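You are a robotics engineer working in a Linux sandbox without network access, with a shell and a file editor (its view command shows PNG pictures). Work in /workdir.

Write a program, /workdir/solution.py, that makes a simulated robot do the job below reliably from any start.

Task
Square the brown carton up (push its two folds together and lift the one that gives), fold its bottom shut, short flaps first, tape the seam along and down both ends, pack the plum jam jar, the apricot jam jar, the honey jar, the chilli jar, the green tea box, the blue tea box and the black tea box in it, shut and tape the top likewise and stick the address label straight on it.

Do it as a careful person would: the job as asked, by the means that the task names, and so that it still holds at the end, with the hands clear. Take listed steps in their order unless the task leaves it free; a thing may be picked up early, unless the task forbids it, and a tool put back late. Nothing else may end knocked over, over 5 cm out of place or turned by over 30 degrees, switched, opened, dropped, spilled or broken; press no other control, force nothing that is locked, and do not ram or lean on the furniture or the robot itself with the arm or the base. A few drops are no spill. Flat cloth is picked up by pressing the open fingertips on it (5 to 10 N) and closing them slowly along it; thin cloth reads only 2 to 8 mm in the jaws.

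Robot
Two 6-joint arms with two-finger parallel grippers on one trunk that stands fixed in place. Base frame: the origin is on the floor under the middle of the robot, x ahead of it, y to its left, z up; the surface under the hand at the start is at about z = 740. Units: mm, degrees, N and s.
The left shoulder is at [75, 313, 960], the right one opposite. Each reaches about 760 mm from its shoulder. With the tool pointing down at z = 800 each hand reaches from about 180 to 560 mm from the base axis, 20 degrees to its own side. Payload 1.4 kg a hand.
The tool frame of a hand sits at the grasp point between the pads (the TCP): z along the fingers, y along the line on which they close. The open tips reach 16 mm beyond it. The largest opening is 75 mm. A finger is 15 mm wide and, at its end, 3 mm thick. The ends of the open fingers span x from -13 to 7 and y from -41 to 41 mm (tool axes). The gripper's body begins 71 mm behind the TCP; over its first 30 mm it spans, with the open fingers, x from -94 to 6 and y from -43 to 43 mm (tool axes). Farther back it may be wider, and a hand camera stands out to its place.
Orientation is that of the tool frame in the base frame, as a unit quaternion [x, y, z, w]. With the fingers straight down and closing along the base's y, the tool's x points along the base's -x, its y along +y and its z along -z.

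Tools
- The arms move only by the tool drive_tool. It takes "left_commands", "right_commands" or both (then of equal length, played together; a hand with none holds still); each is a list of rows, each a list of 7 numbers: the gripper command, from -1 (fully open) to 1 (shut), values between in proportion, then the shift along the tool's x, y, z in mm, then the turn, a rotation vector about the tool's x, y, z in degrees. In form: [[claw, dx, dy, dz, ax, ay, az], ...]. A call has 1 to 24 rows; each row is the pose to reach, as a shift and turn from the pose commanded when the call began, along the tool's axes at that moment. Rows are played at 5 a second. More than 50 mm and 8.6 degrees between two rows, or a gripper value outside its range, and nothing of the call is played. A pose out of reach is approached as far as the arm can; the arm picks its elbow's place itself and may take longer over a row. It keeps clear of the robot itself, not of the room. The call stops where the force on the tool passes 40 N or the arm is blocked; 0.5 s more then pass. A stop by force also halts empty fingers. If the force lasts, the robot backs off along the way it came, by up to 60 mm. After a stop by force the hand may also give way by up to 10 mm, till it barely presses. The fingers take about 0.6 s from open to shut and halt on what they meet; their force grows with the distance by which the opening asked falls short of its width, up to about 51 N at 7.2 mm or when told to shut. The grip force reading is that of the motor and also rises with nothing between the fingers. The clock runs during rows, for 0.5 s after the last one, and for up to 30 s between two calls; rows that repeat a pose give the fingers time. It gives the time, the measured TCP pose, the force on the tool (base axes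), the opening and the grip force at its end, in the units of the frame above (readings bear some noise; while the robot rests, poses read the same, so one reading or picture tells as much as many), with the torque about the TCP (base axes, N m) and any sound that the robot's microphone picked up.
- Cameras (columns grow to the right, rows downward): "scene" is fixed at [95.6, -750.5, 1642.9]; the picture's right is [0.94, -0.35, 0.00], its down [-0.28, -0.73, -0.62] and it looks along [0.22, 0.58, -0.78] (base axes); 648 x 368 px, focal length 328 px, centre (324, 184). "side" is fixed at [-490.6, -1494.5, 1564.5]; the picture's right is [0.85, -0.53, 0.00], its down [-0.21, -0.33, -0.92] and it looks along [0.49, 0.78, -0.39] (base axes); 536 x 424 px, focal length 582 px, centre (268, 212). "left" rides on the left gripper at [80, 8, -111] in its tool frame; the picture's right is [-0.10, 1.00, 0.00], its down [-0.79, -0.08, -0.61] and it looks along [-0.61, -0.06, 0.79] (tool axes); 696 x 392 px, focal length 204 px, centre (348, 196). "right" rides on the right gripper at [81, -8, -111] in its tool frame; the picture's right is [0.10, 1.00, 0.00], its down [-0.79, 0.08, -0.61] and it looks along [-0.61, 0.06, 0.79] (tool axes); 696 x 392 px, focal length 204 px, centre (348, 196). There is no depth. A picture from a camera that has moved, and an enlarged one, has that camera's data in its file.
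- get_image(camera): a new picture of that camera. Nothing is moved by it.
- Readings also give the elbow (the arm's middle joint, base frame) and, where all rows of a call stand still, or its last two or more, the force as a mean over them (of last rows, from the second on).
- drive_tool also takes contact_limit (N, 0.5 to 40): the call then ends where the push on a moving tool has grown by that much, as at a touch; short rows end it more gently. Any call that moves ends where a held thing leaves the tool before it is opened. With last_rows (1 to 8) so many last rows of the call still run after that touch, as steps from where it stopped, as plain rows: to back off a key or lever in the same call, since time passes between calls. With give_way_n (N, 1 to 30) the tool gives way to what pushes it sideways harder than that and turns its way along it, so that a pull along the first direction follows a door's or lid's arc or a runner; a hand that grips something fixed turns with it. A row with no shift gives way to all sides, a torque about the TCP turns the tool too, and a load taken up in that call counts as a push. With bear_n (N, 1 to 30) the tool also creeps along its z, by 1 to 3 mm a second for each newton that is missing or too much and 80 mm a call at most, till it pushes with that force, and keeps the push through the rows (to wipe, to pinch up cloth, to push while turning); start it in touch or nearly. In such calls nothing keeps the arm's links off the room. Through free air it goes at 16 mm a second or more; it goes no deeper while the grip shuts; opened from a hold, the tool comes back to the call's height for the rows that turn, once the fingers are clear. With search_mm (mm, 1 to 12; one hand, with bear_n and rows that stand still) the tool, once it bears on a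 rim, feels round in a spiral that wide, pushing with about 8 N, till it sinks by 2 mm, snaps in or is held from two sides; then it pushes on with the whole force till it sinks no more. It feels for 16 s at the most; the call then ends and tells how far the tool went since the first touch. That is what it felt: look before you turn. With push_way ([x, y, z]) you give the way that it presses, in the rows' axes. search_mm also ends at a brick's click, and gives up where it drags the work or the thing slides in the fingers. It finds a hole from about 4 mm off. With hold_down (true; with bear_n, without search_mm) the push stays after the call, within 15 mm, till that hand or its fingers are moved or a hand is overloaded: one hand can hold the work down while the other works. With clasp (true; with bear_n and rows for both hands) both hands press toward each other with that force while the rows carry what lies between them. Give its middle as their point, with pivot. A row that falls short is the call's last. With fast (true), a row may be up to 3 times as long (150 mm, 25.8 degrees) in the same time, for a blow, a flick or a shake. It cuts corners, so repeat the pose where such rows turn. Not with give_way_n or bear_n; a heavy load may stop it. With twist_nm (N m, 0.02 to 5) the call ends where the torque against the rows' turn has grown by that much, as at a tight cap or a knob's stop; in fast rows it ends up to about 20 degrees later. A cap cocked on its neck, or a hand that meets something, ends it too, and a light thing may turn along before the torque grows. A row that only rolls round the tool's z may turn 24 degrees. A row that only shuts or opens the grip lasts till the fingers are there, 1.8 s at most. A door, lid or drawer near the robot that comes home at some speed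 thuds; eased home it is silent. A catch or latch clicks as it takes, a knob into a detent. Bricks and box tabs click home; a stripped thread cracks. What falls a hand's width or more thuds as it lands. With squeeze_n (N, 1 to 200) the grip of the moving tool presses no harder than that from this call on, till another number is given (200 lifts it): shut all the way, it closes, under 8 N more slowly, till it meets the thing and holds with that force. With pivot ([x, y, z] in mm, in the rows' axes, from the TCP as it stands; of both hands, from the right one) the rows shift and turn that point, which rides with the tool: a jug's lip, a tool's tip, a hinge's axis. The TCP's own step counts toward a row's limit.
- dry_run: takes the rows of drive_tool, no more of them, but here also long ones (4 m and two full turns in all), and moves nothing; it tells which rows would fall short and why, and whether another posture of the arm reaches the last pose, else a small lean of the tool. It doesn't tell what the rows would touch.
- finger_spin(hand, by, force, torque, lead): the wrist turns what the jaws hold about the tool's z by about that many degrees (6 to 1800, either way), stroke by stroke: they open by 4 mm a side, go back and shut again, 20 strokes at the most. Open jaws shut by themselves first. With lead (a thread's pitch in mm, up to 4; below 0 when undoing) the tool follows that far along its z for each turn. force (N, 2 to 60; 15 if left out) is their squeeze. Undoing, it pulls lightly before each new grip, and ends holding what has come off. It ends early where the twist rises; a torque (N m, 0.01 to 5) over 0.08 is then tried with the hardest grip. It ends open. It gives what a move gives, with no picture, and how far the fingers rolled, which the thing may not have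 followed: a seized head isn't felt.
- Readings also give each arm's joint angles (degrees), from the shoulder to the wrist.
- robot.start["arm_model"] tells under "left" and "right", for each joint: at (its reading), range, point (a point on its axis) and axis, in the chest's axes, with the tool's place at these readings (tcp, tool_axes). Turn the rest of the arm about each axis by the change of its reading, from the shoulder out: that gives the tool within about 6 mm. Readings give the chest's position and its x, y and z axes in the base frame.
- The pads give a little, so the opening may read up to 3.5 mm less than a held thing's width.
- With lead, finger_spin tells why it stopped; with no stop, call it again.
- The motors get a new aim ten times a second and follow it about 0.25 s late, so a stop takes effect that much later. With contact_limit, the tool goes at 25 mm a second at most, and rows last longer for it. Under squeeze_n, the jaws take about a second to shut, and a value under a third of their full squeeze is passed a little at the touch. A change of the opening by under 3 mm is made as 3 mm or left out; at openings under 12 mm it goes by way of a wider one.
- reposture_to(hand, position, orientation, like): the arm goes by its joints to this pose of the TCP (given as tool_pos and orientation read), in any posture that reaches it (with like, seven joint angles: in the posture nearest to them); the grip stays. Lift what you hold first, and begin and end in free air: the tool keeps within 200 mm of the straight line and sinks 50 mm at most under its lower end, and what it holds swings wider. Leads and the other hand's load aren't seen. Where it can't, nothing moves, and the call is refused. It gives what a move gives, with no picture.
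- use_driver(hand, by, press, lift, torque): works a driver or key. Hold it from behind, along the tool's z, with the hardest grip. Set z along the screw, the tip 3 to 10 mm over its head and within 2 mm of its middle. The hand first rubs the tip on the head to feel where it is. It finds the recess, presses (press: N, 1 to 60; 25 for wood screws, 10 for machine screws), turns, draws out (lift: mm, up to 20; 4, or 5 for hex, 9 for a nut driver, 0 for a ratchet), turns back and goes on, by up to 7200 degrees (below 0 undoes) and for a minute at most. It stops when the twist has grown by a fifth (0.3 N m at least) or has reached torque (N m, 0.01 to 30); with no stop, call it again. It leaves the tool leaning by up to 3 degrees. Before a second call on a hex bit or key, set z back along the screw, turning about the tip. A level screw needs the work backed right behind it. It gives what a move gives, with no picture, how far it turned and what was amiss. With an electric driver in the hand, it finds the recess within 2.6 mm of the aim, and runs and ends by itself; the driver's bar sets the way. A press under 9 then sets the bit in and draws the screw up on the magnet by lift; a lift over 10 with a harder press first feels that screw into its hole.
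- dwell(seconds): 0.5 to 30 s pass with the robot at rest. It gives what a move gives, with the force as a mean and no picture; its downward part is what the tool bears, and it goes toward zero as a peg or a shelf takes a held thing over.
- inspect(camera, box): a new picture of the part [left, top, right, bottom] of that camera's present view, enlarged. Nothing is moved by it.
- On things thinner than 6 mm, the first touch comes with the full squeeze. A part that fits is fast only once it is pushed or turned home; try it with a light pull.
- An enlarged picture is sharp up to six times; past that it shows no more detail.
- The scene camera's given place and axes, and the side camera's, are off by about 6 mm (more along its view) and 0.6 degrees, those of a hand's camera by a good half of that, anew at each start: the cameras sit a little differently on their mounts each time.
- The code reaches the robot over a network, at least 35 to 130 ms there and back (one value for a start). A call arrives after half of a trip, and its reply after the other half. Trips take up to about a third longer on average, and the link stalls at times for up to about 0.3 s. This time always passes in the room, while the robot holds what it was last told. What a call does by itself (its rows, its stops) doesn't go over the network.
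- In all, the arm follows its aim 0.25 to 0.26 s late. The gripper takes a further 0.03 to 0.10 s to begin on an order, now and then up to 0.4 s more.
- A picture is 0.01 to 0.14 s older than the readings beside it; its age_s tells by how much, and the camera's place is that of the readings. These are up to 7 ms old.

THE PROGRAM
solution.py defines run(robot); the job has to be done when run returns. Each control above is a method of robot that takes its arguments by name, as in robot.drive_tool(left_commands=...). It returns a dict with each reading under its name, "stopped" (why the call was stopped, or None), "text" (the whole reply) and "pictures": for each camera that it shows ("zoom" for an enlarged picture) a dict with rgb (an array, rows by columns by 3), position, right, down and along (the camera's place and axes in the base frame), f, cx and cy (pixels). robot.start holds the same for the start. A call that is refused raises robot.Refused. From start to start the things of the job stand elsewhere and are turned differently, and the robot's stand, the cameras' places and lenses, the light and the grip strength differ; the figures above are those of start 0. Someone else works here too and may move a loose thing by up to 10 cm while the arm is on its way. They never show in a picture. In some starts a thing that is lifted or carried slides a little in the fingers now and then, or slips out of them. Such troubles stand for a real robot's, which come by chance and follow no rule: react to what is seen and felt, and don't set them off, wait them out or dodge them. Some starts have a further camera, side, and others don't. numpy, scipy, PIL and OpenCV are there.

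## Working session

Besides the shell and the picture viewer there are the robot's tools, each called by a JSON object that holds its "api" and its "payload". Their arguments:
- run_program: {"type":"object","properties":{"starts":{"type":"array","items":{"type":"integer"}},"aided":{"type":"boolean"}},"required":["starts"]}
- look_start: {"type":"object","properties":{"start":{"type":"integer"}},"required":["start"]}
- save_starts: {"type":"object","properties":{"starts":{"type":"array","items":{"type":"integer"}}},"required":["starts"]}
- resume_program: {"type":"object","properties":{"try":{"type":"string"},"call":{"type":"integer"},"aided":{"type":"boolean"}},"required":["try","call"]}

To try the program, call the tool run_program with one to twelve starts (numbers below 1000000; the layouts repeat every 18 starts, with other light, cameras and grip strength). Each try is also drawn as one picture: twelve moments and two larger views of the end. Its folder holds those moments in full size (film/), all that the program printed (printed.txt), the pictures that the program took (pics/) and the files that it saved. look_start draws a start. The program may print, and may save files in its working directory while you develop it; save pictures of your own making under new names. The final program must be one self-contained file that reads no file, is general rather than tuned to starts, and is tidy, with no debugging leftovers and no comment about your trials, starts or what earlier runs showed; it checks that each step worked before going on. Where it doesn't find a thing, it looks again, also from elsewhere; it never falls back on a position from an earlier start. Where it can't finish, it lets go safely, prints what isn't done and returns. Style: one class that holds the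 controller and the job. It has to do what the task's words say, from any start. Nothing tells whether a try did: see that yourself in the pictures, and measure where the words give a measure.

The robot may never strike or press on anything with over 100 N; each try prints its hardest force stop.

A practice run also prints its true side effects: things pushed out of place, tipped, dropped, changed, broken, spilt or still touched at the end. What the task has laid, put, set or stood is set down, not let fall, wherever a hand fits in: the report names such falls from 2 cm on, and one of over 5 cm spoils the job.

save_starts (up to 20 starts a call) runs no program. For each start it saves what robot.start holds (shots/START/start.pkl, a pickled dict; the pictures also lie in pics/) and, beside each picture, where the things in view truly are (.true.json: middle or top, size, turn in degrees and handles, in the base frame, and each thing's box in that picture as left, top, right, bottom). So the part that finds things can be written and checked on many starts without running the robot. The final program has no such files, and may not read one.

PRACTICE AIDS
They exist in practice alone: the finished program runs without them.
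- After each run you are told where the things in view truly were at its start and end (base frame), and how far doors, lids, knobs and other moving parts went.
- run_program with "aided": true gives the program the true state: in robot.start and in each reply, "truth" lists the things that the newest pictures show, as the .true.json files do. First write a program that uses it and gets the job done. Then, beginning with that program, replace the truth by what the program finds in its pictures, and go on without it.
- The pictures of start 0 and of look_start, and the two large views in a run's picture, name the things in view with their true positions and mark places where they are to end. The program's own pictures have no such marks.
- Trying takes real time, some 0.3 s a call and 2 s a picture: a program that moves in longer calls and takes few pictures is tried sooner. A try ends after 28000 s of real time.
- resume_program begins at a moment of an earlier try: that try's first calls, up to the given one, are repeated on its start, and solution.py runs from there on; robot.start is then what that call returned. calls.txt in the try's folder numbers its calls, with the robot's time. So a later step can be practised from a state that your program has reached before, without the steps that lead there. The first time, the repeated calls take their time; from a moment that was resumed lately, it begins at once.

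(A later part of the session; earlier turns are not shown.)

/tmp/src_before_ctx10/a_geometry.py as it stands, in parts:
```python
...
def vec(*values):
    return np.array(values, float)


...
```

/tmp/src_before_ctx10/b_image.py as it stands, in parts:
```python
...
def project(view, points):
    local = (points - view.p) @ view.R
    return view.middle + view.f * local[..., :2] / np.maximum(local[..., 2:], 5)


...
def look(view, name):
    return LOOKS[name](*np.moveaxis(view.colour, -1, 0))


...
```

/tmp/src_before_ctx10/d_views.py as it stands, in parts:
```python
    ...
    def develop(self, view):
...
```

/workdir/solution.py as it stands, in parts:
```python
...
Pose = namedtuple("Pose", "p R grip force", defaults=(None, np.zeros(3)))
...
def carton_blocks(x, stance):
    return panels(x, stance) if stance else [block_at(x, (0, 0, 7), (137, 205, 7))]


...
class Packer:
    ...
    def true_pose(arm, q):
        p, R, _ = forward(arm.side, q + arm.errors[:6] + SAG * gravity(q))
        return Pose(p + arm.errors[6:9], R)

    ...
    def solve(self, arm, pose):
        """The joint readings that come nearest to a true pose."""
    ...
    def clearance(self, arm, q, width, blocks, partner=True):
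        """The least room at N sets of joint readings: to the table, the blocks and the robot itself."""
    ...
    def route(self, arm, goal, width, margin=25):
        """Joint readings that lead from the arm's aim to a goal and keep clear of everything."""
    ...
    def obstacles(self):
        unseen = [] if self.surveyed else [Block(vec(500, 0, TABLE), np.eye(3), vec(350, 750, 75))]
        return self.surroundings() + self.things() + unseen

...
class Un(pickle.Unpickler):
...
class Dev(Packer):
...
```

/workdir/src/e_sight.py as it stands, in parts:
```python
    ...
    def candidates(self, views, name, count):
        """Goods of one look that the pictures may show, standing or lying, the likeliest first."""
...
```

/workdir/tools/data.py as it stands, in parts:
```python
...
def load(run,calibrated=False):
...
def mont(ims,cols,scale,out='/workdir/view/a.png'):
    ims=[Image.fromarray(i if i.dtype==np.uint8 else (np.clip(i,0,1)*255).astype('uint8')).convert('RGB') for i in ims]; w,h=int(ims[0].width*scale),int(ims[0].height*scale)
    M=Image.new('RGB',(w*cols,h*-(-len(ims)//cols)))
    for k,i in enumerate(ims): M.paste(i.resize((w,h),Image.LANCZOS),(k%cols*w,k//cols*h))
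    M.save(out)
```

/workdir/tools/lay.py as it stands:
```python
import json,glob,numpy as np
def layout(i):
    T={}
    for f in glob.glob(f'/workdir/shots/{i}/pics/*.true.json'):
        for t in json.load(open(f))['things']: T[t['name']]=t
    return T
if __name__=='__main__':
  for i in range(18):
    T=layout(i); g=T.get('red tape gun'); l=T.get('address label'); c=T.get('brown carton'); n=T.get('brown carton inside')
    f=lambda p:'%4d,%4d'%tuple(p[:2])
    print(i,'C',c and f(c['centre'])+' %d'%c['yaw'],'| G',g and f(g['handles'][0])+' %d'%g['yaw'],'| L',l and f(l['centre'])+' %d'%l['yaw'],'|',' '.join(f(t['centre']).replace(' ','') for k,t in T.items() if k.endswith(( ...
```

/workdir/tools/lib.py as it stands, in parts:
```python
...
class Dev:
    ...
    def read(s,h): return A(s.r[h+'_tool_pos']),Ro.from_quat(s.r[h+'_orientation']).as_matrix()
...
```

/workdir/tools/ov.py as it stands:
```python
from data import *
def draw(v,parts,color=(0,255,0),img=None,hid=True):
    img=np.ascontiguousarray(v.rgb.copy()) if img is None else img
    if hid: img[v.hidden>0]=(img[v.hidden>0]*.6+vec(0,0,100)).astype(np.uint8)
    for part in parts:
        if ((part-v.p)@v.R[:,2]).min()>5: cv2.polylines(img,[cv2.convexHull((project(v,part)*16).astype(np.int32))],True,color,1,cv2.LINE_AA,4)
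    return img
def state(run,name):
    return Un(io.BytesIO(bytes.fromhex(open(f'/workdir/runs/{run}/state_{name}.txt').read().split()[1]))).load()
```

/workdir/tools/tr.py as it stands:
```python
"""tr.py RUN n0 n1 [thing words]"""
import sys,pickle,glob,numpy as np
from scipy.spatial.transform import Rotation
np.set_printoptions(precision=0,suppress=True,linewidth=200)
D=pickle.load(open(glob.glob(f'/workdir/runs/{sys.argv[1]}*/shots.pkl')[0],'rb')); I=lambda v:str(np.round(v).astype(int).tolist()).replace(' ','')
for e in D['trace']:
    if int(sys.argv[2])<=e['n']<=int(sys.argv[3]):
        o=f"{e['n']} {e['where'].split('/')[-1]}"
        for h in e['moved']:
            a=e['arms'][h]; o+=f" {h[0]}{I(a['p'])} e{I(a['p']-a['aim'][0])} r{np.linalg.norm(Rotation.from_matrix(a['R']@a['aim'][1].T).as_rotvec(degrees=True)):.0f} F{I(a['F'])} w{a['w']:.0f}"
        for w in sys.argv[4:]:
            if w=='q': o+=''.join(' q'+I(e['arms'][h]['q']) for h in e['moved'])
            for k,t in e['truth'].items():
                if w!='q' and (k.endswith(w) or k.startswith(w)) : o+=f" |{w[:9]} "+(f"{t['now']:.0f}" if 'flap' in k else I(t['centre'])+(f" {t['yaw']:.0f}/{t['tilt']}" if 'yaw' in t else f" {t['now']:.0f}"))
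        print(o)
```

```bash
cd /workdir; cat tools/fake.py | head -50; cat > /tmp/r1.py <<'E'
import sys; sys.path.insert(0,'/workdir'); sys.path.insert(0,'/workdir/tools')
from fake import *
import solution, io
def state(run,name):
    return Un(io.BytesIO(bytes.fromhex(open(f'/workdir/runs/{run}/state_{name}.txt').read().split()[1]))).load()
S=state('074_start61','t654')
d=Dev.__new__(Dev); d.__dict__.update(S)
D=pickle.load(open('/workdir/runs/074_start61/shots.pkl','rb'))
tr={e['n']:e for e in D['trace']}
a=d.left; a.aim=Pose(*tr[642]['arms']['left']['aim'])
print(a.aim, d.carton, [(g.look,g.x,g.size,g.packed) for g in d.goods])
goal=Pose(*tr[643]['arms']['left']['aim'])
d.joints=lambda arm: tr[642]['arms'][arm.name]['q']
q0,q1=d.solve(a,a.aim),d.solve(a,goal)
print(d.clearance(a,np.array([q0,q1]),70,d.obstacles()))
path=d.route(a,q1,70)
c=d.clearance(a,path,70,carton_blocks(d.carton.x,d.carton.stance))
for q,cc,c2 in zip(path,c,d.clearance(a,path,70,d.obstacles())): print(q.round(),d.true_pose(a,q).p.round(),round(cc),round(c2))
E
python /tmp/r1.py
```

```text
"""offline stand-in robot: perfect tracking, blank pictures"""
import sys,pickle,numpy as np; sys.path.insert(0,'/workdir'); sys.path.insert(0,'/workdir/tools')
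from solution import *
from lay import layout
class Fake:
    class Refused(Exception): pass
    def __init__(s,i):
        s.start=dict(pickle.load(open(f'/workdir/shots/{i}/start.pkl','rb'))); s.start['truth']=list(layout(i).values()); s.r=dict(s.start); s.r['truth']=[]; s.t=0
        s.mount={}
        for h in('left','right'):
            R=Rotation.from_quat(s.r[h+'_orientation']).as_matrix(); c=s.start['pictures'][h]; s.mount[h]=(R.T@(c['position']-s.r[h+'_tool_pos']),R.T@camera_axes(c))
    def drive_tool(s,**kw):
        s.r=dict(s.r); s.r['text']=''
        for h in('left','right'):
            if h+'_commands' in kw:
                rows=kw[h+'_commands']; assert len(rows)<=24; row=rows[-1]; R=Rotation.from_quat(s.r[h+'_orientation'])
                s.r[h+'_tool_pos']=s.r[h+'_tool_pos']+R.apply(row[1:4]); s.r[h+'_orientation']=(R*Rotation.from_rotvec(row[4:],degrees=True)).as_quat(); s.r[h+'_gripper_width']=(1-row[0])*37.5
        s.t+=len(rows)*.2+.6; s.r['time']=s.t; return s.r
    def dwell(s,seconds): s.t+=seconds; s.r['text']=''; return s.r
    def pic(s,h):
        R=Rotation.from_quat(s.r[h+'_orientation']).as_matrix(); c=dict(s.start['pictures'][h]); A=R@s.mount[h][1]
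        c.update(position=s.r[h+'_tool_pos']+R@s.mount[h][0],right=A[:,0],down=A[:,1],along=A[:,2]); return c
    def get_image(s,camera): return dict(s.r,pictures={camera:s.pic(camera)})
    def inspect(s,camera,box): return dict(s.r,pictures={'zoom':s.pic(camera)})
Pose(p=array([369. ,  -7.4, 950. ]), R=array([[-0.6, -0.8, -0.1],
       [-0.8,  0.6, -0.1],
       [ 0.1,  0. , -1. ]]), grip=50.8, force=array([0., 0., 0.])) namespace(name='the carton', x=array([393.8,  22.8,  50.6,   0.5,   0.2,   0.9,  -3.7,  -0.1]), stance=Stance(R=array([[1., 0., 0.],
       [0., 1., 0.],
       [0., 0., 1.]]), lower=90, height=52.3), maybe=[], support=np.float64(0.9385474860335196)) [('gold', array([383.7,  93.5,  50.6]), array([46., 46., 62.]), True), ('gold', array([324.6,  80.2, 140.6]), array([46., 46., 62.]), True), ('gold', array([408.9, -51.5, 230.5]), array([46., 46., 62.]), True), ('gold', array([470.2,  23.6,  50.6]), array([46., 46., 62.]), True), ('green', array([425.8,  55.9,  50.6]), array([52., 40., 68.]), True), ('blue', array([366.2, -14. , 230.6]), array([52., 40., 68.]), True), ('black', array([652.1, 352.4, 166.7]), array([52., 40., 68.]), False)]
[-23.4  33.5]
[33. 39. 62. 76. 82. 77.] [397.   7. 942.] 6 6
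[29. 41. 62. 71. 82. 68.] [425.  24. 933.] 27 27
[26. 42. 62. 67. 81. 60.] [452.  45. 925.] 3 3
[22. 43. 62. 62. 81. 52.] [479.  68. 917.] 0 0
[18. 44. 62. 58. 81. 43.] [505.  94. 908.] 15 15
[15. 45. 62. 53. 80. 35.] [531. 124. 900.] 50 50
[11. 46. 63. 48. 80. 26.] [555. 156. 889.] 56 56
[ 8. 47. 64. 43. 80. 18.] [577. 190. 878.] 82 82
[ 4. 48. 64. 38. 80. 10.] [597. 228. 868.] 109 90
[ 0. 49. 65. 33. 79.  1.] [616. 267. 859.] 103 50
[-3. 51. 66. 28. 79. -7.] [631. 309. 852.] 99 31
[ -7.  52.  67.  22.  79. -16.] [644. 352. 845.] 97 34
```

```bash
cd /workdir; cat tools/data.py; cat src/b_image.py; head -c 600 runs/074_start61/printed.txt; grep -n "579\|627" runs/073_start61/printed.txt | cut -c1-200
```

```text
import sys,pickle,glob,numpy as np; sys.path.insert(0,'/workdir'); sys.path.insert(0,'/workdir/tools')
from fake import *
from PIL import Image
def load(run,calibrated=False):
    D=pickle.load(open(f'/workdir/runs/{run}/shots.pkl','rb')); files=[f for f in sorted(glob.glob(f'/workdir/runs/{run}/pics/*.png'),key=lambda f:int(f.split('/')[-1].split('_')[0])) if '/000_' not in f]
    files=files[-len(D['shots']):]
    d=Dev(Fake(int(run.split('start')[1])%18)); d.truth=D['truth']
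    for a,c in zip(d.arms,D['camera']): a.camera=Pose(*c)
    V=[]
    for s,f in zip(D['shots'],files):
        if calibrated:
            for a,e in zip(d.arms,s['errors']): a.errors=e
        v=SimpleNamespace(arm=getattr(d,s['hand']),q=s['q'],f=s['f'],middle=s['middle'],rgb=np.asarray(Image.open(f).convert('RGB')),robot=[(getattr(d,n),q,w) for n,q,w in s['robot']],tag=s['tag'],s=s,file=f)
        V.append(d.develop(d.aim_camera(v)))
    return d,V
def mont(ims,cols,scale,out='/workdir/view/a.png'):
    ims=[Image.fromarray(i if i.dtype==np.uint8 else (np.clip(i,0,1)*255).astype('uint8')).convert('RGB') for i in ims]; w,h=int(ims[0].width*scale),int(ims[0].height*scale)
    M=Image.new('RGB',(w*cols,h*-(-len(ims)//cols)))
    for k,i in enumerate(ims): M.paste(i.resize((w,h),Image.LANCZOS),(k%cols*w,k//cols*h))
    M.save(out)
# ---------------------------------------------------------------- pictures

def camera_axes(picture):
    return frame(vec(*picture["along"]), vec(*picture["right"]))


def project(view, points):
    local = (points - view.p) @ view.R
    return view.middle + view.f * local[..., :2] / np.maximum(local[..., 2:], 5)


def sample(image, pixels, outside=0.0):
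    """An image's values at an array of (column, row) places."""
    flat = np.clip(pixels.reshape(-1, 2) - .5, -9, 9999).astype(np.float32)
    grid = np.resize(flat, (len(flat) // 1000 + 1, 1000, 2)) if len(flat) else np.zeros((1, 1, 2), np.float32)
    values = cv2.remap(image, grid, None, cv2.INTER_LINEAR, borderValue=(outside,) * 3)
    return values.reshape(-1, *image.shape[2:])[:len(flat)].reshape(pixels.shape[:-1] + image.shape[2:])


def cover(view, parts, grow):
    """The pixels behind convex parts, each given by its corners."""
    mask = np.zeros(view.rgb.shape[:2], np.uint8)
    for part in parts:
        if ((part - view.p) @ view.R[:, 2]).max() > 5:
            cv2.fillConvexPoly(mask, cv2.convexHull(project(view, part).astype(np.int32)), 1)
    return cv2.dilate(mask, np.ones((2 * grow + 1,) * 2, np.uint8)).astype(np.float32)


def hiding(view, others, parts=None):
    """The pixels that the robot hides, and those other things that are not behind the given parts."""
    far = np.inf if parts is None else length(np.vstack(parts).mean(0) - view.p) + 20
    return np.maximum(view.hidden, cover(view, [part for part in others if length(part.mean(0) - view.p) < far], 2))


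# How much a pixel looks like each thing, from its colour as a share of the table's.
LOOKS = {
    "board": lambda r, g, b: (np.minimum(r - b, 2.5 * (g - b)) - 2 * np.maximum(r - 2.5 * b, 0)) / .28,
    "gold": lambda r, g, b: (np.minimum(r, g) - 1.2 * b) / .16,
    "red": lambda r, g, b: (r - 2 * g + b) / .35,
    "green": lambda r, g, b: (g - np.maximum(r, b)) / .1,
    "blue": lambda r, g, b: (b - np.maximum(r, g)) / .1,
    "black": lambda r, g, b: (.6 - g - np.minimum(3 * (abs(r - g) + abs(b - g)), .4)) / .25,
    "white": lambda r, g, b: (np.minimum(r, b) - .25) / .45,
    "tape": lambda r, g, b: (r - 2.2 * b) / (r + .1) / .45,
}


def look(view, name):
    return LOOKS[name](*np.moveaxis(view.colour, -1, 0))


def silhouette(view, parts, spacing=5):
    """Points on the outline of convex parts, as weights of their corners, and outward normals in the picture."""
    pixels = project(view, np.vstack(parts))
    weights, normals, hulls, first = [], [], [], 0
    for part in parts:
        a = first + cv2.convexHull(pixels[first:first + len(part)].astype(np.float32), returnPoints=False)[:, 0]
        b, first = np.roll(a, -1), first + len(part)
        side = pixels[b] - pixels[a]
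        outward = unit(side[:, ::-1] * (1, -1))
        hulls.append((outward, (outward * pixels[a]).sum(1)))
        ends = np.r_[0, np.cumsum(np.minimum(length(side), 500))]
        along = np.arange(spacing / 2, ends[-1], spacing)
        k = np.searchsorted(ends, along) - 1
        t = (along - ends[k]) / np.diff(ends)[k]
        mix = np.zeros((len(k), len(pixels)))
        mix[np.arange(len(k)), a[k]], mix[np.arange(len(k)), b[k]] = 1 - t, t
        weights.append(mix)
        normals.append(outward[k])
    weights, normals = np.vstack(weights), np.vstack(normals)
    points = weights @ np.vstack(parts)
    beside = project(view, points) + 2 * normals
    free = (points - view.p) @ view.R[:, 2] > 40
    for outward, offset in hulls:
        free &= (beside @ outward.T - offset).max(1) > 0
    return weights[free], normals[free]


def edges(view, image, hidden, parts, reach):
    """Where the picture shows the outline: weights, normals and pixels, and how many points were in view."""
    weights, normals = silhouette(view, parts)
    steps = np.arange(-reach - 2, reach + 2.1, .5)
    lines = project(view, weights @ np.vstack(parts))[:, None] + normals[:, None] * steps[:, None]
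    values, blind = sample(image, lines), sample(hidden, lines, 1.0) > 0
    drop = (values[:, :-6] - values[:, 6:]) * ~(blind[:, :-6] | blind[:, 6:])
    before, peak, after = drop[:, :-2], drop[:, 1:-1], drop[:, 2:]
    offsets = steps[4:-4] + .25 * (after - before) / np.maximum(2 * peak - before - after, 1e-6)
    merit = peak * (peak >= np.maximum(before, after)) * np.exp(-.5 * (steps[4:-4] / reach) ** 2)
    best, centre = (np.arange(len(merit)), merit.argmax(1)), len(steps) // 2
    seen = ~blind[:, centre - 3:centre + 4].any(1)
    found = seen & (merit[best] > .09)
    pixels = lines[:, centre] + normals * offsets[best][:, None]
    return weights[found], normals[found], pixels[found], seen.sum()


def fit(views, name, shape, guess, spread, others=(), reaches=(12, 7, 4, 3)):
    """Bring the outline of shape(x), a list of convex parts, onto the edges in the pictures.

    Gives x, its standard errors, and for each view the outline points that match and that are in view.
    """
    layers = [(view, look(view, name), hiding(view, others, shape(guess))) for view in views]
    x, spread = guess, vec(*spread)

    def misses(trial):
        points = np.vstack(shape(trial))
        return np.concatenate([((project(view, weights @ points) - pixels) * normals).sum(1)
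                               for view, (weights, normals, pixels, _) in zip(views, found)])

    for reach in reaches:
        found = [edges(*layer, shape(x), reach) for layer in layers]
        miss = misses(x)
        slopes = np.stack([misses(x + step) - miss for step in np.diag(spread / 1000)], 1) * 1000
        change = np.zeros(len(x))
        for scale in reach / vec(1, 2, 3, 4, 4, 4):
            trust = 1 / (1 + ((miss + slopes @ change) / scale) ** 2) / scale ** 2 / 4
            information = slopes.T * trust @ slopes + np.eye(len(x))
            change = -np.linalg.solve(information, slopes.T @ (trust * miss) + (x - guess) / spread)
        x = x + change * spread
    close = np.split(abs(misses(x)) < reaches[-1] / 1.5, np.cumsum([len(each[0]) for each in found])[:-1])
    matched, seen = vec(*map(np.sum, close)), vec(*[each[3] for each in found])
    return SimpleNamespace(x=x, errors=spread * np.sqrt(np.diag(np.linalg.inv(information))), matched=matched,
                           seen=seen, support=matched.sum() / (seen.sum() + 5))


def scan(views, name, shape, guess, span, yaws, others=(), step=8, count=1):
    """The best (x, score) for shape(x) within a span round a guess, at places well apart."""
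    shifts = vec(*product(*(np.arange(-side, side + 1, step) for side in span), (0,)))
    scores = np.zeros((len(yaws), len(shifts)))
    for view in views:
        hidden = hiding(view, others, shape(guess))
        image = cv2.GaussianBlur(np.clip(look(view, name), 0, 1), (0, 0), 1.5)
        for row, yaw in zip(scores, yaws):
            parts = shape(vec(*guess[:2], yaw, *guess[3:]))
            weights, normals = silhouette(view, parts, 2)
            few = np.linspace(0, len(weights), min(len(weights), 32), endpoint=False).astype(int)
            points, across = weights[few] @ np.vstack(parts), normals[few] @ view.R[:, :2].T * step * 1.2
            inner, outer = (project(view, shifts[:, None] + points + sign * across) for sign in (-1, 1))
            seen = (sample(hidden, inner, 1.0) + sample(hidden, outer, 1.0)) == 0
            row += ((sample(image, inner) - sample(image, outer)) * seen).sum(1) / 32 / len(views)
    best, places = scores.max(0), []
    for _ in range(count):
        k = best.argmax()
        places.append((vec(*(guess[:2] + shifts[k, :2]), yaws[scores[:, k].argmax()], *guess[3:]), best[k]))
        best[length(shifts - shifts[k]) < 3 * step] = -1
    return places


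def search(views, name, shape, guess, spread, others, span, turn, step):
    """The best fit within a span and a turn round a guess."""
    yaws = guess[2] + np.arange(-turn, turn + 1., 8)
    starts = [guess] + [x for x, _ in scan(views, name, shape, guess, (span, span), yaws, others, step, 2)]
    fits = [fit(views, name, shape, x, spread, others, 2 + step * vec(1, .6, .3, .2)) for x in starts]
    return max(fits, key=lambda one: one.matched.sum() * one.support)


GRID = np.stack(np.meshgrid(np.arange(100., 860, 5), np.arange(-740., 740, 5), TABLE, indexing="ij"), -1)[:, :, 0]


def carve(views, name, height, others=()):
    """A map over GRID of how well all pictures agree that a point at some height has a look."""
    total, weight = 0.0, .15
    for view in views:
        pixels = project(view, GRID + Z * height)
        seen = sample(hiding(view, others), pixels, 1.0) == 0
        seen = seen * np.minimum(350 / length(GRID - view.p), 1) ** 2
        total, weight = total + seen * np.clip(sample(look(view, name), pixels), 0, 1), weight + seen
    return total / weight


def peaks(chart, count):
    chart, places = cv2.GaussianBlur(chart, (0, 0), 2), []
    while len(places) < count and chart.max() > .2:
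        places.append(GRID.reshape(-1, 3)[chart.argmax()])
        chart[length(GRID - places[-1]) < 42] = 0
    return places


  !! [591|4] take_good:1323/check_good:1336/locate:2129/locate:1163
Trying again: a good is not to be seen.
[591] trouble t=1217 l p=[435.6 418.6 949.7] e=[-0.1  1.3 -1.2] r=[-0.2 -0.   0.4] F=[ 2.2  1.1 -0.1] w=0.0 q=[ -25   13  100   53   58 -104]
[591] trouble t=1217 r p=[ 296.4 -118.9 1035.5] e=[-2.5 -3.  -3.7] r=[-0.9  0.3  0.3] F=[-0.6  0.3  0.3] w=0.0 q=[ 28  -9 103  59  73  -3]
  [608|8] blue [668 219  57] d=[0 0 4] s=0.82 k=0/1 blue e=[-1.  2.] z=774 yaw e=1
  [623|9] blue [520 217  58] d=[ 0 -3 -2] s=0.73 k=0/1 blue e=[0. 1.] z=774 yaw e=0
  [625|10] blue [519 218  58] d=[-1  1  0] s60:  ## 579 heard: thud
61:  ## 579 stopped in row 8 (left hand): the held thing left the tool; the commanded pose is now the measured one
62:  !! [579|95] pack_next:1391/move:928
64:[579] trouble t=1190 l p=[ 551.   302.9 1022.2] e=[0. 0. 0.] r=[0. 0. 0.] F=[-0.1  0.5 -0.2] w=21.3 q=[   9   35   55   74  101 -101]
65:[579] trouble t=1190 r p=[ 279.7 -145.  1076.8] e=[-0.6  2.9 10.1] r=[ 1.1 -1.5  0.2] F=[-0.5 -0.2 -0.4] w=0.0 q=[ 20 -13  99  68  65   0]
70:  !! [627|102] pack_next:1377/set_aside:1345
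72:[627] trouble t=1273 l p=[372.5  -6.9 947.8] e=[ 2.9 -0.  -2.2] r=[ 0.2 -0.4 -0. ] F=[-0.3 -0.6 -1. ] w=51.1 q=[36 39 62 80 83 85]
73:[627] trouble t=1273 r p=[ 278.8 -148.8 1071.2] e=[-1.4 -0.9  4.5] r=[-0.2 -0.7  0.1] F=[ 0.2 -0.7 -0.5] w=0.0 q=[ 20 -13  99  69  66   0]
```

```bash
cd /workdir; cat > /tmp/r2.py <<'E'
import sys; sys.path.insert(0,'/workdir'); sys.path.insert(0,'/workdir/tools')
from ov import *
d,V=load('074_start61',True)
S=state('074_start61','t654')
for k in('table','carton','gun','label','goods'): setattr(d,k,S[k])
for a,b in zip(d.arms,S['arms']): a.casts=b.casts
for v in V[:16]: d.develop(v)
d.goods=[g for g in d.goods if g.look!='black']
print([v.s['n'] for v in V[:16]])
d.goods[-1].x=vec(668,219,57)
for vs in (V[4:7],V[11:15],V[12:15]):
    for m,g in d.candidates(vs,'black',1): print(round(m,2),g.size,g.x)
    print()
ims=[]
for v in V[4:7]+V[11:15]:
    p=project(v,vec(655,348,765)); im=np.ascontiguousarray(v.rgb.copy())
    c=cv2.getRectSubPix(im,(120,120),tuple(map(float,p))); l=cv2.getRectSubPix((np.clip(look(v,'black'),0,1)*255).astype('uint8'),(120,120),tuple(map(float,p)))
    ims.append(np.vstack([c,np.dstack([l]*3)]))
mont(ims,7,1.5)
E
python /tmp/r2.py
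```

```text
[584, 586, 589, 591, 598, 601, 605, 608, 623, 625, 632, 644, 646, 649, 651, 663]
0.41 [52. 40. 68.] [649.4 350.9 169.1]
0.31 [68. 40. 52.] [659.8 356.6 161.7]
0.28 [68. 52. 40.] [657.9 347.1 151.9]

0.45 [68. 40. 52.] [658.4 347.9 164.9]
0.45 [68. 40. 52.] [658.4 347.9 164.9]
0.43 [52. 40. 68.] [651.8 351.5 170. ]
0.43 [52. 40. 68.] [651.8 351.5 170. ]
0.32 [68. 52. 40.] [660.3 352.1 162.3]
0.32 [68. 52. 40.] [660.3 352.1 162.3]
0.18 [52. 40. 68.] [630.3 161.3  49.9]
0.12 [68. 40. 52.] [626.7 154.9  57.6]
0.09 [68. 52. 40.] [630.9 153.   46.7]

0.46 [68. 40. 52.] [658.9 349.4 164.5]
0.46 [68. 40. 52.] [658.9 349.4 164.5]
0.45 [52. 40. 68.] [652.1 352.  165.9]
0.45 [52. 40. 68.] [652.1 352.  165.9]
0.31 [68. 52. 40.] [662.3 354.  163.3]
0.31 [68. 52. 40.] [662.3 354.  163.3]
```

View /workdir/view/a.png

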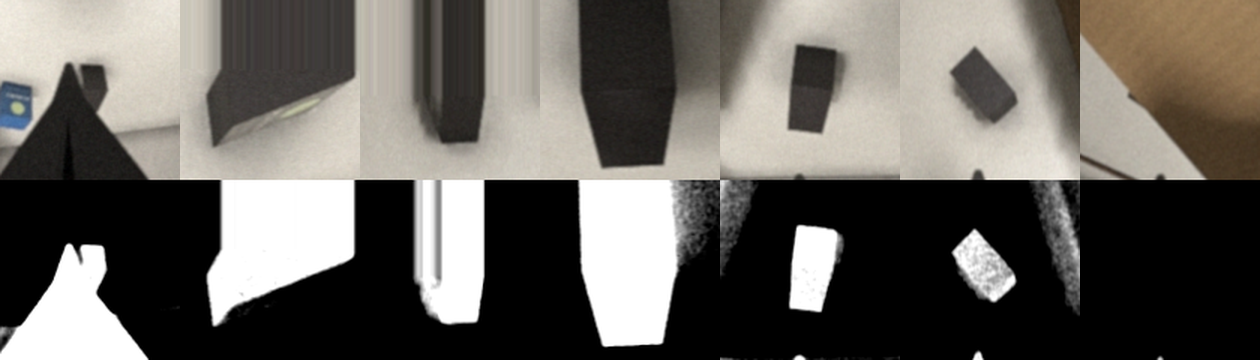

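```bash
cd /workdir; grep -l "left the tool" runs/*/printed.txt; grep -h "left the tool" runs/*/printed.txt | cut -c1-160 | head -20; python tools/tr.py 073_start61 574 579 | cut -c1-150; grep -n "left the tool" runs/073_start62/printed.txt | cut -c1-100; sed -n 574,580p runs/073_start61/calls.txt
```

```text
runs/042_start15/printed.txt
runs/051_start15/printed.txt
runs/065_start51/printed.txt
runs/067_start44/printed.txt
runs/071_start47/printed.txt
runs/071_start49/printed.txt
runs/071_start50/printed.txt
runs/073_start61/printed.txt
runs/073_start62/printed.txt
  ## 2 stopped in row 1 (right hand): the held thing left the tool; the commanded pose is now the measured one
[2] STOP t=278 l p=[195.4 692.1 987.4] e=[0. 0. 0.] r=[0. 0. 0.] F=[ 0.6 -0.3  0.1] w=0.0 q=[-67  36  53  85  91 -64] stopped in row 1 (right hand): the held th
[2] STOP t=278 r p=[ 488.5 -274.1 1210.9] e=[ -5.1 -12.3  28.9] r=[ 2.6 -7.3 -1.5] F=[ 0.4 -0.2 -0.8] w=0.0 q=[ -4 -14 109  -3  70  -3] stopped in row 1 (right 
RuntimeError: stopped in row 1 (right hand): the held thing left the tool; the commanded pose is now the measured one
  ## 352 stopped in row 3 (left hand): the held thing left the tool; the commanded pose is now the measured one
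[352] STOP t=636 l p=[639.8  90.  900.3] e=[0. 0. 0.] r=[0. 0. 0.] F=[-0.4  0.  -0.7] w=21.8 q=[ 18  54  47  36  78 -12] stopped in row 3 (left hand): the held 
[352] STOP t=636 r p=[ 197.2 -562.1 1001.9] e=[-2.8 -2.1  1.9] r=[-0.1  0.9  0.2] F=[ 0.3 -0.3 -1. ] w=0.0 q=[-54  11  87  83  91 -58] stopped in row 3 (left ha
RuntimeError: stopped in row 3 (left hand): the held thing left the tool; the commanded pose is now the measured one
  ## 380 stopped in row 4 (left hand): the held thing left the tool; the commanded pose is now the measured one
Trying again: stopped in row 4 (left hand): the held thing left the tool; the commanded pose is now the measured one.
  ## 239 stopped in row 15 (right hand): the held thing left the tool; the commanded pose is now the measured one
RuntimeError: stopped in row 15 (right hand): the held thing left the tool; the commanded pose is now the measured one
  ## 130 stopped in row 11 (right hand): the held thing left the tool; the commanded pose is now the measured one
Trying again: stopped in row 11 (right hand): the held thing left the tool; the commanded pose is now the measured one.
  ## 620 stopped in row 4 (right hand): the held thing left the tool; the commanded pose is now the measured one
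RuntimeError: stopped in row 4 (right hand): the held thing left the tool; the commanded pose is now the measured one
  ## 142 stopped in row 4 (right hand): the held thing left the tool; the commanded pose is now the measured one
Trying again: stopped in row 4 (right hand): the held thing left the tool; the commanded pose is now the measured one.
  ## 579 stopped in row 8 (left hand): the held thing left the tool; the commanded pose is now the measured one
Trying again: stopped in row 8 (left hand): the held thing left the tool; the commanded pose is now the measured one.
574 take:1251 l[537,303,809] e[-2,0,-1] r1 F[0,0,0] w70
575 jaws:842 l[539,303,807] e[0,0,-3] r0 F[0,-1,3] w39
576 jaws:842 l[539,303,807] e[0,0,-3] r0 F[0,0,2] w39
577 take:1256 l[539,303,844] e[0,0,-6] r1 F[-1,0,-2] w39
579 move:928 l[551,303,1022] e[181,311,-3] r159 F[0,0,0] w21
25:  ## 256 stopped in row 5 (left hand): the held thing left the tool; the commanded pose is now th
27:Trying again: stopped in row 5 (left hand): the held thing left the tool; the commanded pose is n
49:  ## 426 stopped in row 5 (right hand): the held thing left the tool; the commanded pose is now t
51:Trying again: stopped in row 5 (right hand): the held thing left the tool; the commanded pose is 
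574 1182.0 s drive_tool
575 1185.0 s drive_tool
576 1185.8 s drive_tool
577 1187.0 s drive_tool
578 1187.1 s get_image
579 1189.9 s drive_tool
580 1191.5 s drive_tool
```

```bash
cd /workdir; cat src/h_tape.py
```

```text
    # ------------------------------------------------------------ the tape gun

    def gun_room(self, places, grip):
        """The right hand's room at the gun's handle, for each place of the gun."""
        poses = [placed(grip, x, GUN_HEIGHT) for x in places]
        blocks = self.surroundings() + self.things(self.gun)
        return np.minimum(self.room(self.right, poses, blocks, 49),
                          self.room(self.right, [moved(pose, 45 * Z) for pose in poses], blocks, 49))

    def parking(self):
        """A place out of the way where the hand can take the gun by either grip."""
        places = vec(*product(range(200, 560, 20), range(-640, -200, 20), [*range(-140, -30, 10), *range(30, 141, 10)]))
        balls = gun_balls(places)
        free = np.min([gap(balls, block).min(1) for block in self.surroundings() + self.things(self.gun) + self.reserved()], 0)
        keep = self.on_table(balls[:, 4:], 15).all(1) & (free > 12)
        places, balls, free = places[keep], balls[keep], free[keep]
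        room = np.min([free, self.gun_room(places, MOVING_GRIP), self.gun_room(places, TAPING_GRIP)], 0)
        cost = 6 * ~self.on_table(balls, 0).all(1) + .01 * abs(places - self.gun.x) @ (1, 1, 2)
        best = np.argsort(cost - np.minimum(room, 28))[:200]
        room = np.minimum(room[best], self.apart(balls[best], self.swept(self.right)[None]).min(1))
        if room.max(initial=0) < 4:
            raise RuntimeError("there is no place for the tape gun")
        return places[best[(np.minimum(room, 28) - cost[best]).argmax()]]

    def take_gun(self, grip):
        arm, gun = self.right, self.gun
        was = gun.x
        hover = self.reachable(arm, backed(placed(grip, was, GUN_HEIGHT), 80, grip=60))
        self.move(arm, hover, hold=2)
        self.find_gun([self.photo(arm)])
        if length(gun.x[:2] - was[:2]) > 25:
            raise RuntimeError("the tape gun is not where it was")
        self.stay(arm, hover)
        pose = placed(grip, gun.x, GUN_HEIGHT)
        self.drive(arm, backed(pose, 40, grip=49), step=20, settle=1)
        self.take(arm, gun, pose, 23, 200, lambda: self.note_grip(grip))

    def lay_gun(self, x):
        arm, gun = self.right, self.gun
        self.move(arm, moved(placed(gun.grip, x, GUN_HEIGHT), 45 * Z), step=20)
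        self.put(arm, placed(gun.grip, x, GUN_HEIGHT), 28)
        gun.x = x

    def move_gun(self, x):
        """Lay the gun at a place, by a grip that the hand can reach at both ends."""
        grip = max((MOVING_GRIP, TAPING_GRIP), key=lambda grip: self.gun_room([self.gun.x, x], grip).min())
        self.take_gun(grip)
        self.lay_gun(x)
        self.find_gun([self.photo(self.right)])

    def return_gun(self):
        gun = self.gun
        for _ in range(3):
            if length(gun.x[:2] - gun.home[:2]) < 15 and abs(wrap(gun.x[2] - gun.home[2])) < 6:
                return
            self.move_gun(gun.home)
        raise RuntimeError("the tape gun doesn't stay in its place")

    def park_gun(self):
        """Lay the gun where it is out of the way and can be taken for taping, unless it lies so."""
        for _ in range(3):
            balls = gun_balls(self.gun.x[None])
            room = min(self.gun_room([self.gun.x], TAPING_GRIP)[0], self.apart(balls, self.swept(self.right)[None]).min(),
                       *[gap(balls, block).min() for block in self.reserved()])
            if room > 0:
                return
            self.move_gun(self.parking())

    def check_grip(self):
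        """Measure how the gun lies in the fingers, from the outline of its roll."""
        arm, gun = self.right, self.gun
        view = self.photo(arm)
        hand = self.true_pose(arm, view.q)

        def grip(x):
            return Pose(gun.grip.p + x[:3], Rotation.from_rotvec(x[3:], degrees=True).as_matrix() @ gun.grip.R)

        def shape(x):
            return [(GUN_ROLL - grip(x).p) @ grip(x).R @ hand.R.T + hand.p]

        best = max((fit([view], "tape", shape, vec(0, 0, 0, 0, pitch, 0), (5, 3, 5, 2, 7, 2), reaches=(22, 14, 8, 4, 3))
                    for pitch in (0, -7, 7)), key=lambda one: one.support)
        if best.support < .55:
            raise RuntimeError("the tape gun doesn't lie right in the hand")
        self.note_grip(grip(best.x))

    def note_grip(self, grip):
        self.gun.grip = grip
        self.carry(self.right, np.c_[(GUN_BALLS[:, :3] - grip.p) @ grip.R, GUN_BALLS[:, 3]], GUN_WEIGHT,
                   (GUN_CENTRE - grip.p) @ grip.R, (ROLLER - grip.p) @ grip.R)

    def ready_gun(self, height):
        """Bring the gun to the start of the seam."""
        self.park_gun()
        self.take_gun(TAPING_GRIP)
        self.site = (self.carton.x, height)
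        self.approach(right=rolling(self.gun.grip, -200, 50, 85), step=20, hold=3)
        self.check_grip()

    def tape(self, height):
        """Roll the tape up one end wall, along the seam and down the other, and cut it there."""
        arm, gun = self.right, self.gun

        def roll(*stages, **options):
            self.work(right=[rolling(gun.grip, *stage) for stage in stages], **{"step": 8, "hold": 1, **options})

        def roller():
            p, R = self.pose(arm)[:2]
            return (p + R @ arm.point - (*self.carton.x[:2], TABLE + height)) @ rot(Z, self.carton.x[2])

        self.attempt(self.ready_gun, [arm], height)
        roll((-175, -20, 92), (-150, -46, 94), step=20, settle=2)
        roll((-130, -46, 94), (-130, -46, 94, 6.5 * Y), (-130, -46, 94, 6.5 * Y), (-130, -10, 94, 6.5 * Y))
        for z in range(-5, 40, 5):
            roll((-130, z, 94, 2 * Y))
            if roller()[1] > -119:
                break
        roll((-112, 16, 92), (-110, 14, 92, -6.5 * Z), step=6)
        roll((-60, 14, 86, -8 * Z), (-15, 14, 84, -10 * Z))
        self.work([sweeping(FAR, 90), sweeping(FAR, 90, 0, 25), moved(anchoring(30), 25 * Y), anchoring(10)])
        self.work([anchoring(0), anchoring(0, 15)], step=8, hold=1)
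        roll((60, 14, 62, -8 * Z), (108, 14, 45, -6.5 * Z), turn=3)
        roll((112, 14, 42), (130, 14, 42), (138, 0, 42), (134, -10, 42))
        roll((131, -10, 42, -6.5 * Y), (131, -10, 42, -6.5 * Y), (131, -46, 40, -6.5 * Y))
        roll((131, -46, 58, -3 * Y), turn=3)
        roll((140, -50, 58), (180, -50, 58))
        roll((180, 50, 62), (60, 50, 80), (-170, 50, 90), step=20, hold=3)
        self.check_hold(arm)
        with suppress(RuntimeError):
            self.check_grip()
        self.work([anchoring(0), anchoring(40)])
        self.carton.maybe = [(carton_at(self.carton.x, 0, FLAP_STAGES[3]), self.carton.stance)]
        self.rest(self.left)
        self.lay_gun(gun.x)

    def check_tape(self, height):
        """Look from both ends for the strip: all along the seam, and down both end walls."""
        carton, views = self.carton, []
        spots = [(vec(0, y, height + 2), Z) for y in range(-100, 101, 25)]
        spots += [(vec(0, end * 123.5, height - down), end * Y) for end in (-1, 1) for down in (12, 28)]

        def shows(view, point, normal):
            points = place([point + np.outer((-45, -9, 9, 45), X)], carton.x)[0]
            pixels = project(view, points)
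            red, _, blue = sample(view.colour, pixels).T + .01
            brighter, bluer = (values[1:3].sum() / values[::3].sum() for values in (red, blue / red))
            facing = unit(view.p - points[1]) @ rot(Z, carton.x[2]) @ normal > .15
            return facing and not sample(view.hidden, pixels, 1.0).any() and brighter - bluer > .13

        for count in (1, 2):
            for arm in (self.right, self.left):
                target, end = place([vec(0, -80 * arm.side, height - 10)], carton.x)[0], carton.x[2] - 90 * arm.side
                views += self.photos(arm, target, 280, count, rises=(30, 55), turns=(end - 46, end - 10), squint=45)
                self.rest(arm)
            self.find_carton(*self.arms, views=views)
            bare = [normal for point, normal in spots if not any(shows(view, point, normal) for view in views)]
            if len(bare) < 2 and all(normal is Z for normal in bare) and carton.x[6:].min() > 75:
                return
        raise RuntimeError("the tape is not all on")
```

```bash
cd /workdir; sed -n 22,32p runs/073_start62/printed.txt | cut -c1-200; python tools/tr.py 073_start62 418 427 | cut -c1-150;  sed -n 420,427p runs/073_start62/calls.txt; grep -n -B3 -A6 "left the tool;" runs/065_start51/printed.txt | cut -c1-180 | head -24; grep -n -B6 -A3 "## 239 stopped" runs/067_start44/printed.txt | cut -c1-180
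```

```text
  [200|52] carton [433 -58   8   4  -1   0  -2   3] d=[ 3 -3 -2] s=0.87 k=0/1 true [438. -55. 876.] yaw 10 wall 93 bb0 fb0 lb0 rb1 bt0 ft0 lt0 rt0
  [219|54] carton [430 -51  11   2   0  -1  -1   2] d=[0 4 1] s=0.90 k=0/1 true [436. -48. 876.] yaw 12 wall 91 bb0 fb0 lb0 rb0 bt0 ft0 lt0 rt0
  [234|56] carton [429 -52  12  -3  72  69  -1   2] d=[-1 -2  1] s=0.88 k=0/1 true [436. -47. 876.] yaw 12 wall 89 bb0 fb0 lb72 rb72 bt0 ft0 lt0 rt0
  ## 256 stopped in row 5 (left hand): the held thing left the tool; the commanded pose is now the measured one
  !! [256|56] seal:2001/fold_bottom:1675
Trying again: stopped in row 5 (left hand): the held thing left the tool; the commanded pose is now the measured one.
[256] trouble t=545 l p=[293.6  13.5 979.5] e=[ 2.8 -2.7 11.7] r=[ 2.2 -0.3 -1.4] F=[-0.3  1.   0.7] w=16.6 q=[ 42 -15 160 -47  83  56]
[256] trouble t=545 r p=[ 443.4 -125.9  926.6] e=[0. 0. 0.] r=[0. 0. 0.] F=[-1.  -0.5  3.5] w=74.9 q=[ 23  31  76  58  78 -27]
  [269|58] carton [363 -54  23   1  80  79  38  -3] d=[-67  11 -31] s=0.68 k=3/6 true [380. -42. 876.] yaw 28 wall 91 bb-1 fb28 lb83 rb86 bt0 ft0 lt0 rt0
  [303|60] carton [430 -61  54   0  90  90  90  92] d=[0 4 0] s=0.98 k=0/1 true [436. -57. 876.] yaw 55 wall 90 bb90 fb90 lb90 rb90 bt0 ft0 lt0 rt0
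  [305|61] tape gun [ 400 -497   39] d=[-7 -3 -1] s=0.85 k=0/1 true [413.0, -497.0, 769.0] 39.0
418 tape:1831 r[229,76,1029] e[2,-1,3] r1 F[-4,4,-2] w22
419 tape:1832 r[270,49,1063] e[1,0,6] r2 F[-4,1,-4] w22
420 tape:1833 r[227,78,1053] e[-1,1,0] r1 F[0,-3,-4] w22
421 tape:1834 r[529,-126,1164] e[-77,48,1] r4 F[-3,-1,-7] w22
422 tape:1834 r[605,-176,1165] e[-1,-2,2] r1 F[-4,1,-6] w22
424 tape:1838 l[458,13,990] e[3,-2,7] r2 F[-4,2,-1] w0
425 move:928 l[292,322,1022] e[-3,2,2] r0 F[2,-1,1] w0
426 move:928 r[649,-200,1144] e[203,274,334] r171 F[0,0,0] w0
427 jaws:842 l[293,322,1022] e[-2,2,2] r0 F[0,0,0] w25
420 908.3 s drive_tool
421 913.7 s drive_tool
422 915.8 s drive_tool
423 915.8 s get_image
424 918.4 s drive_tool
425 922.2 s drive_tool
426 924.3 s drive_tool
427 925.2 s drive_tool
33-  [358|63] carton [389  24  50   1   2   0   0   2] d=[-2  1  0] s=0.88 true [396.  26. 792.] yaw 50 wall 88 bb90 fb90 lb90 rb90 bt0 ft1 lt0 rt0
34-  [371|64] good gold [335. 234.  -0.] d=[-3.  2.] plum e=[-8. -3.] z=771
35-  [379|65] carton [389  24  50   1   2   0   1   2] d=[0 0 0] s=0.85 true [396.  26. 792.] yaw 50 wall 88 bb90 fb90 lb90 rb90 bt0 ft1 lt0 rt0
36:  ## 380 stopped in row 4 (left hand): the held thing left the tool; the commanded pose is now the measured one
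37:Trying again: stopped in row 4 (left hand): the held thing left the tool; the commanded pose is now the measured one.
38-  [393|69] good gold [364. 226.  -0.] d=[ 1. -4.] plum e=[-8. -2.] z=771
39-  [404|72] carton [389  24  50   1   1   0   2   0] d=[0 0 0] s=0.86 true [396.  26. 792.] yaw 50 wall 88 bb90 fb90 lb90 rb90 bt0 ft1 lt0 rt0
40-  ## 406 left hand out of reach, approached as far as the arm can: row 19 (row 19: the arm would meet the other arm; short by 7.0 mm and 1.0 degrees)
41-Trying again: left hand out of reach, approached as far as the arm can: row 19 (row 19: the arm would meet the other arm; short by 7.0 mm and 1.0 degrees).
42-  ## 407 left hand out of reach, approached as far as the arm can: row 1 (row 1: the arm would meet the other arm; short by 24.0 mm and 2.0 degrees)
43-nd(orders)
24-  ## 200 the left forearm leant on something, up to 5 N
25-  ## 201 the left forearm leant on something, up to 5 N
26-  [208|49] carton [ 507 -137    3    2    0    0   -2    0] d=[31  8 -7] s=0.90 true [ 514. -129.  828.] yaw 4 wall 91 bb-1 fb0 lb1 rb0 bt0 ft0 lt0 rt0
27-== squaring the carton up: n=208 t=429 shots=49
28-  [223|51] carton [435 -55  14  -8   0   2  -1   0] d=[5 0 4] s=0.71 true [442. -48. 876.] yaw 14 wall 81 bb-1 fb0 lb1 rb0 bt0 ft0 lt0 rt0
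29-== standing it bottom up: n=223 t=462 shots=51
30:  ## 239 stopped in row 15 (right hand): the held thing left the tool; the commanded pose is now the measured one
31- File "solution.py", line 1839, in run
32-    try: main(d)
33-         ~~~~^^^
```

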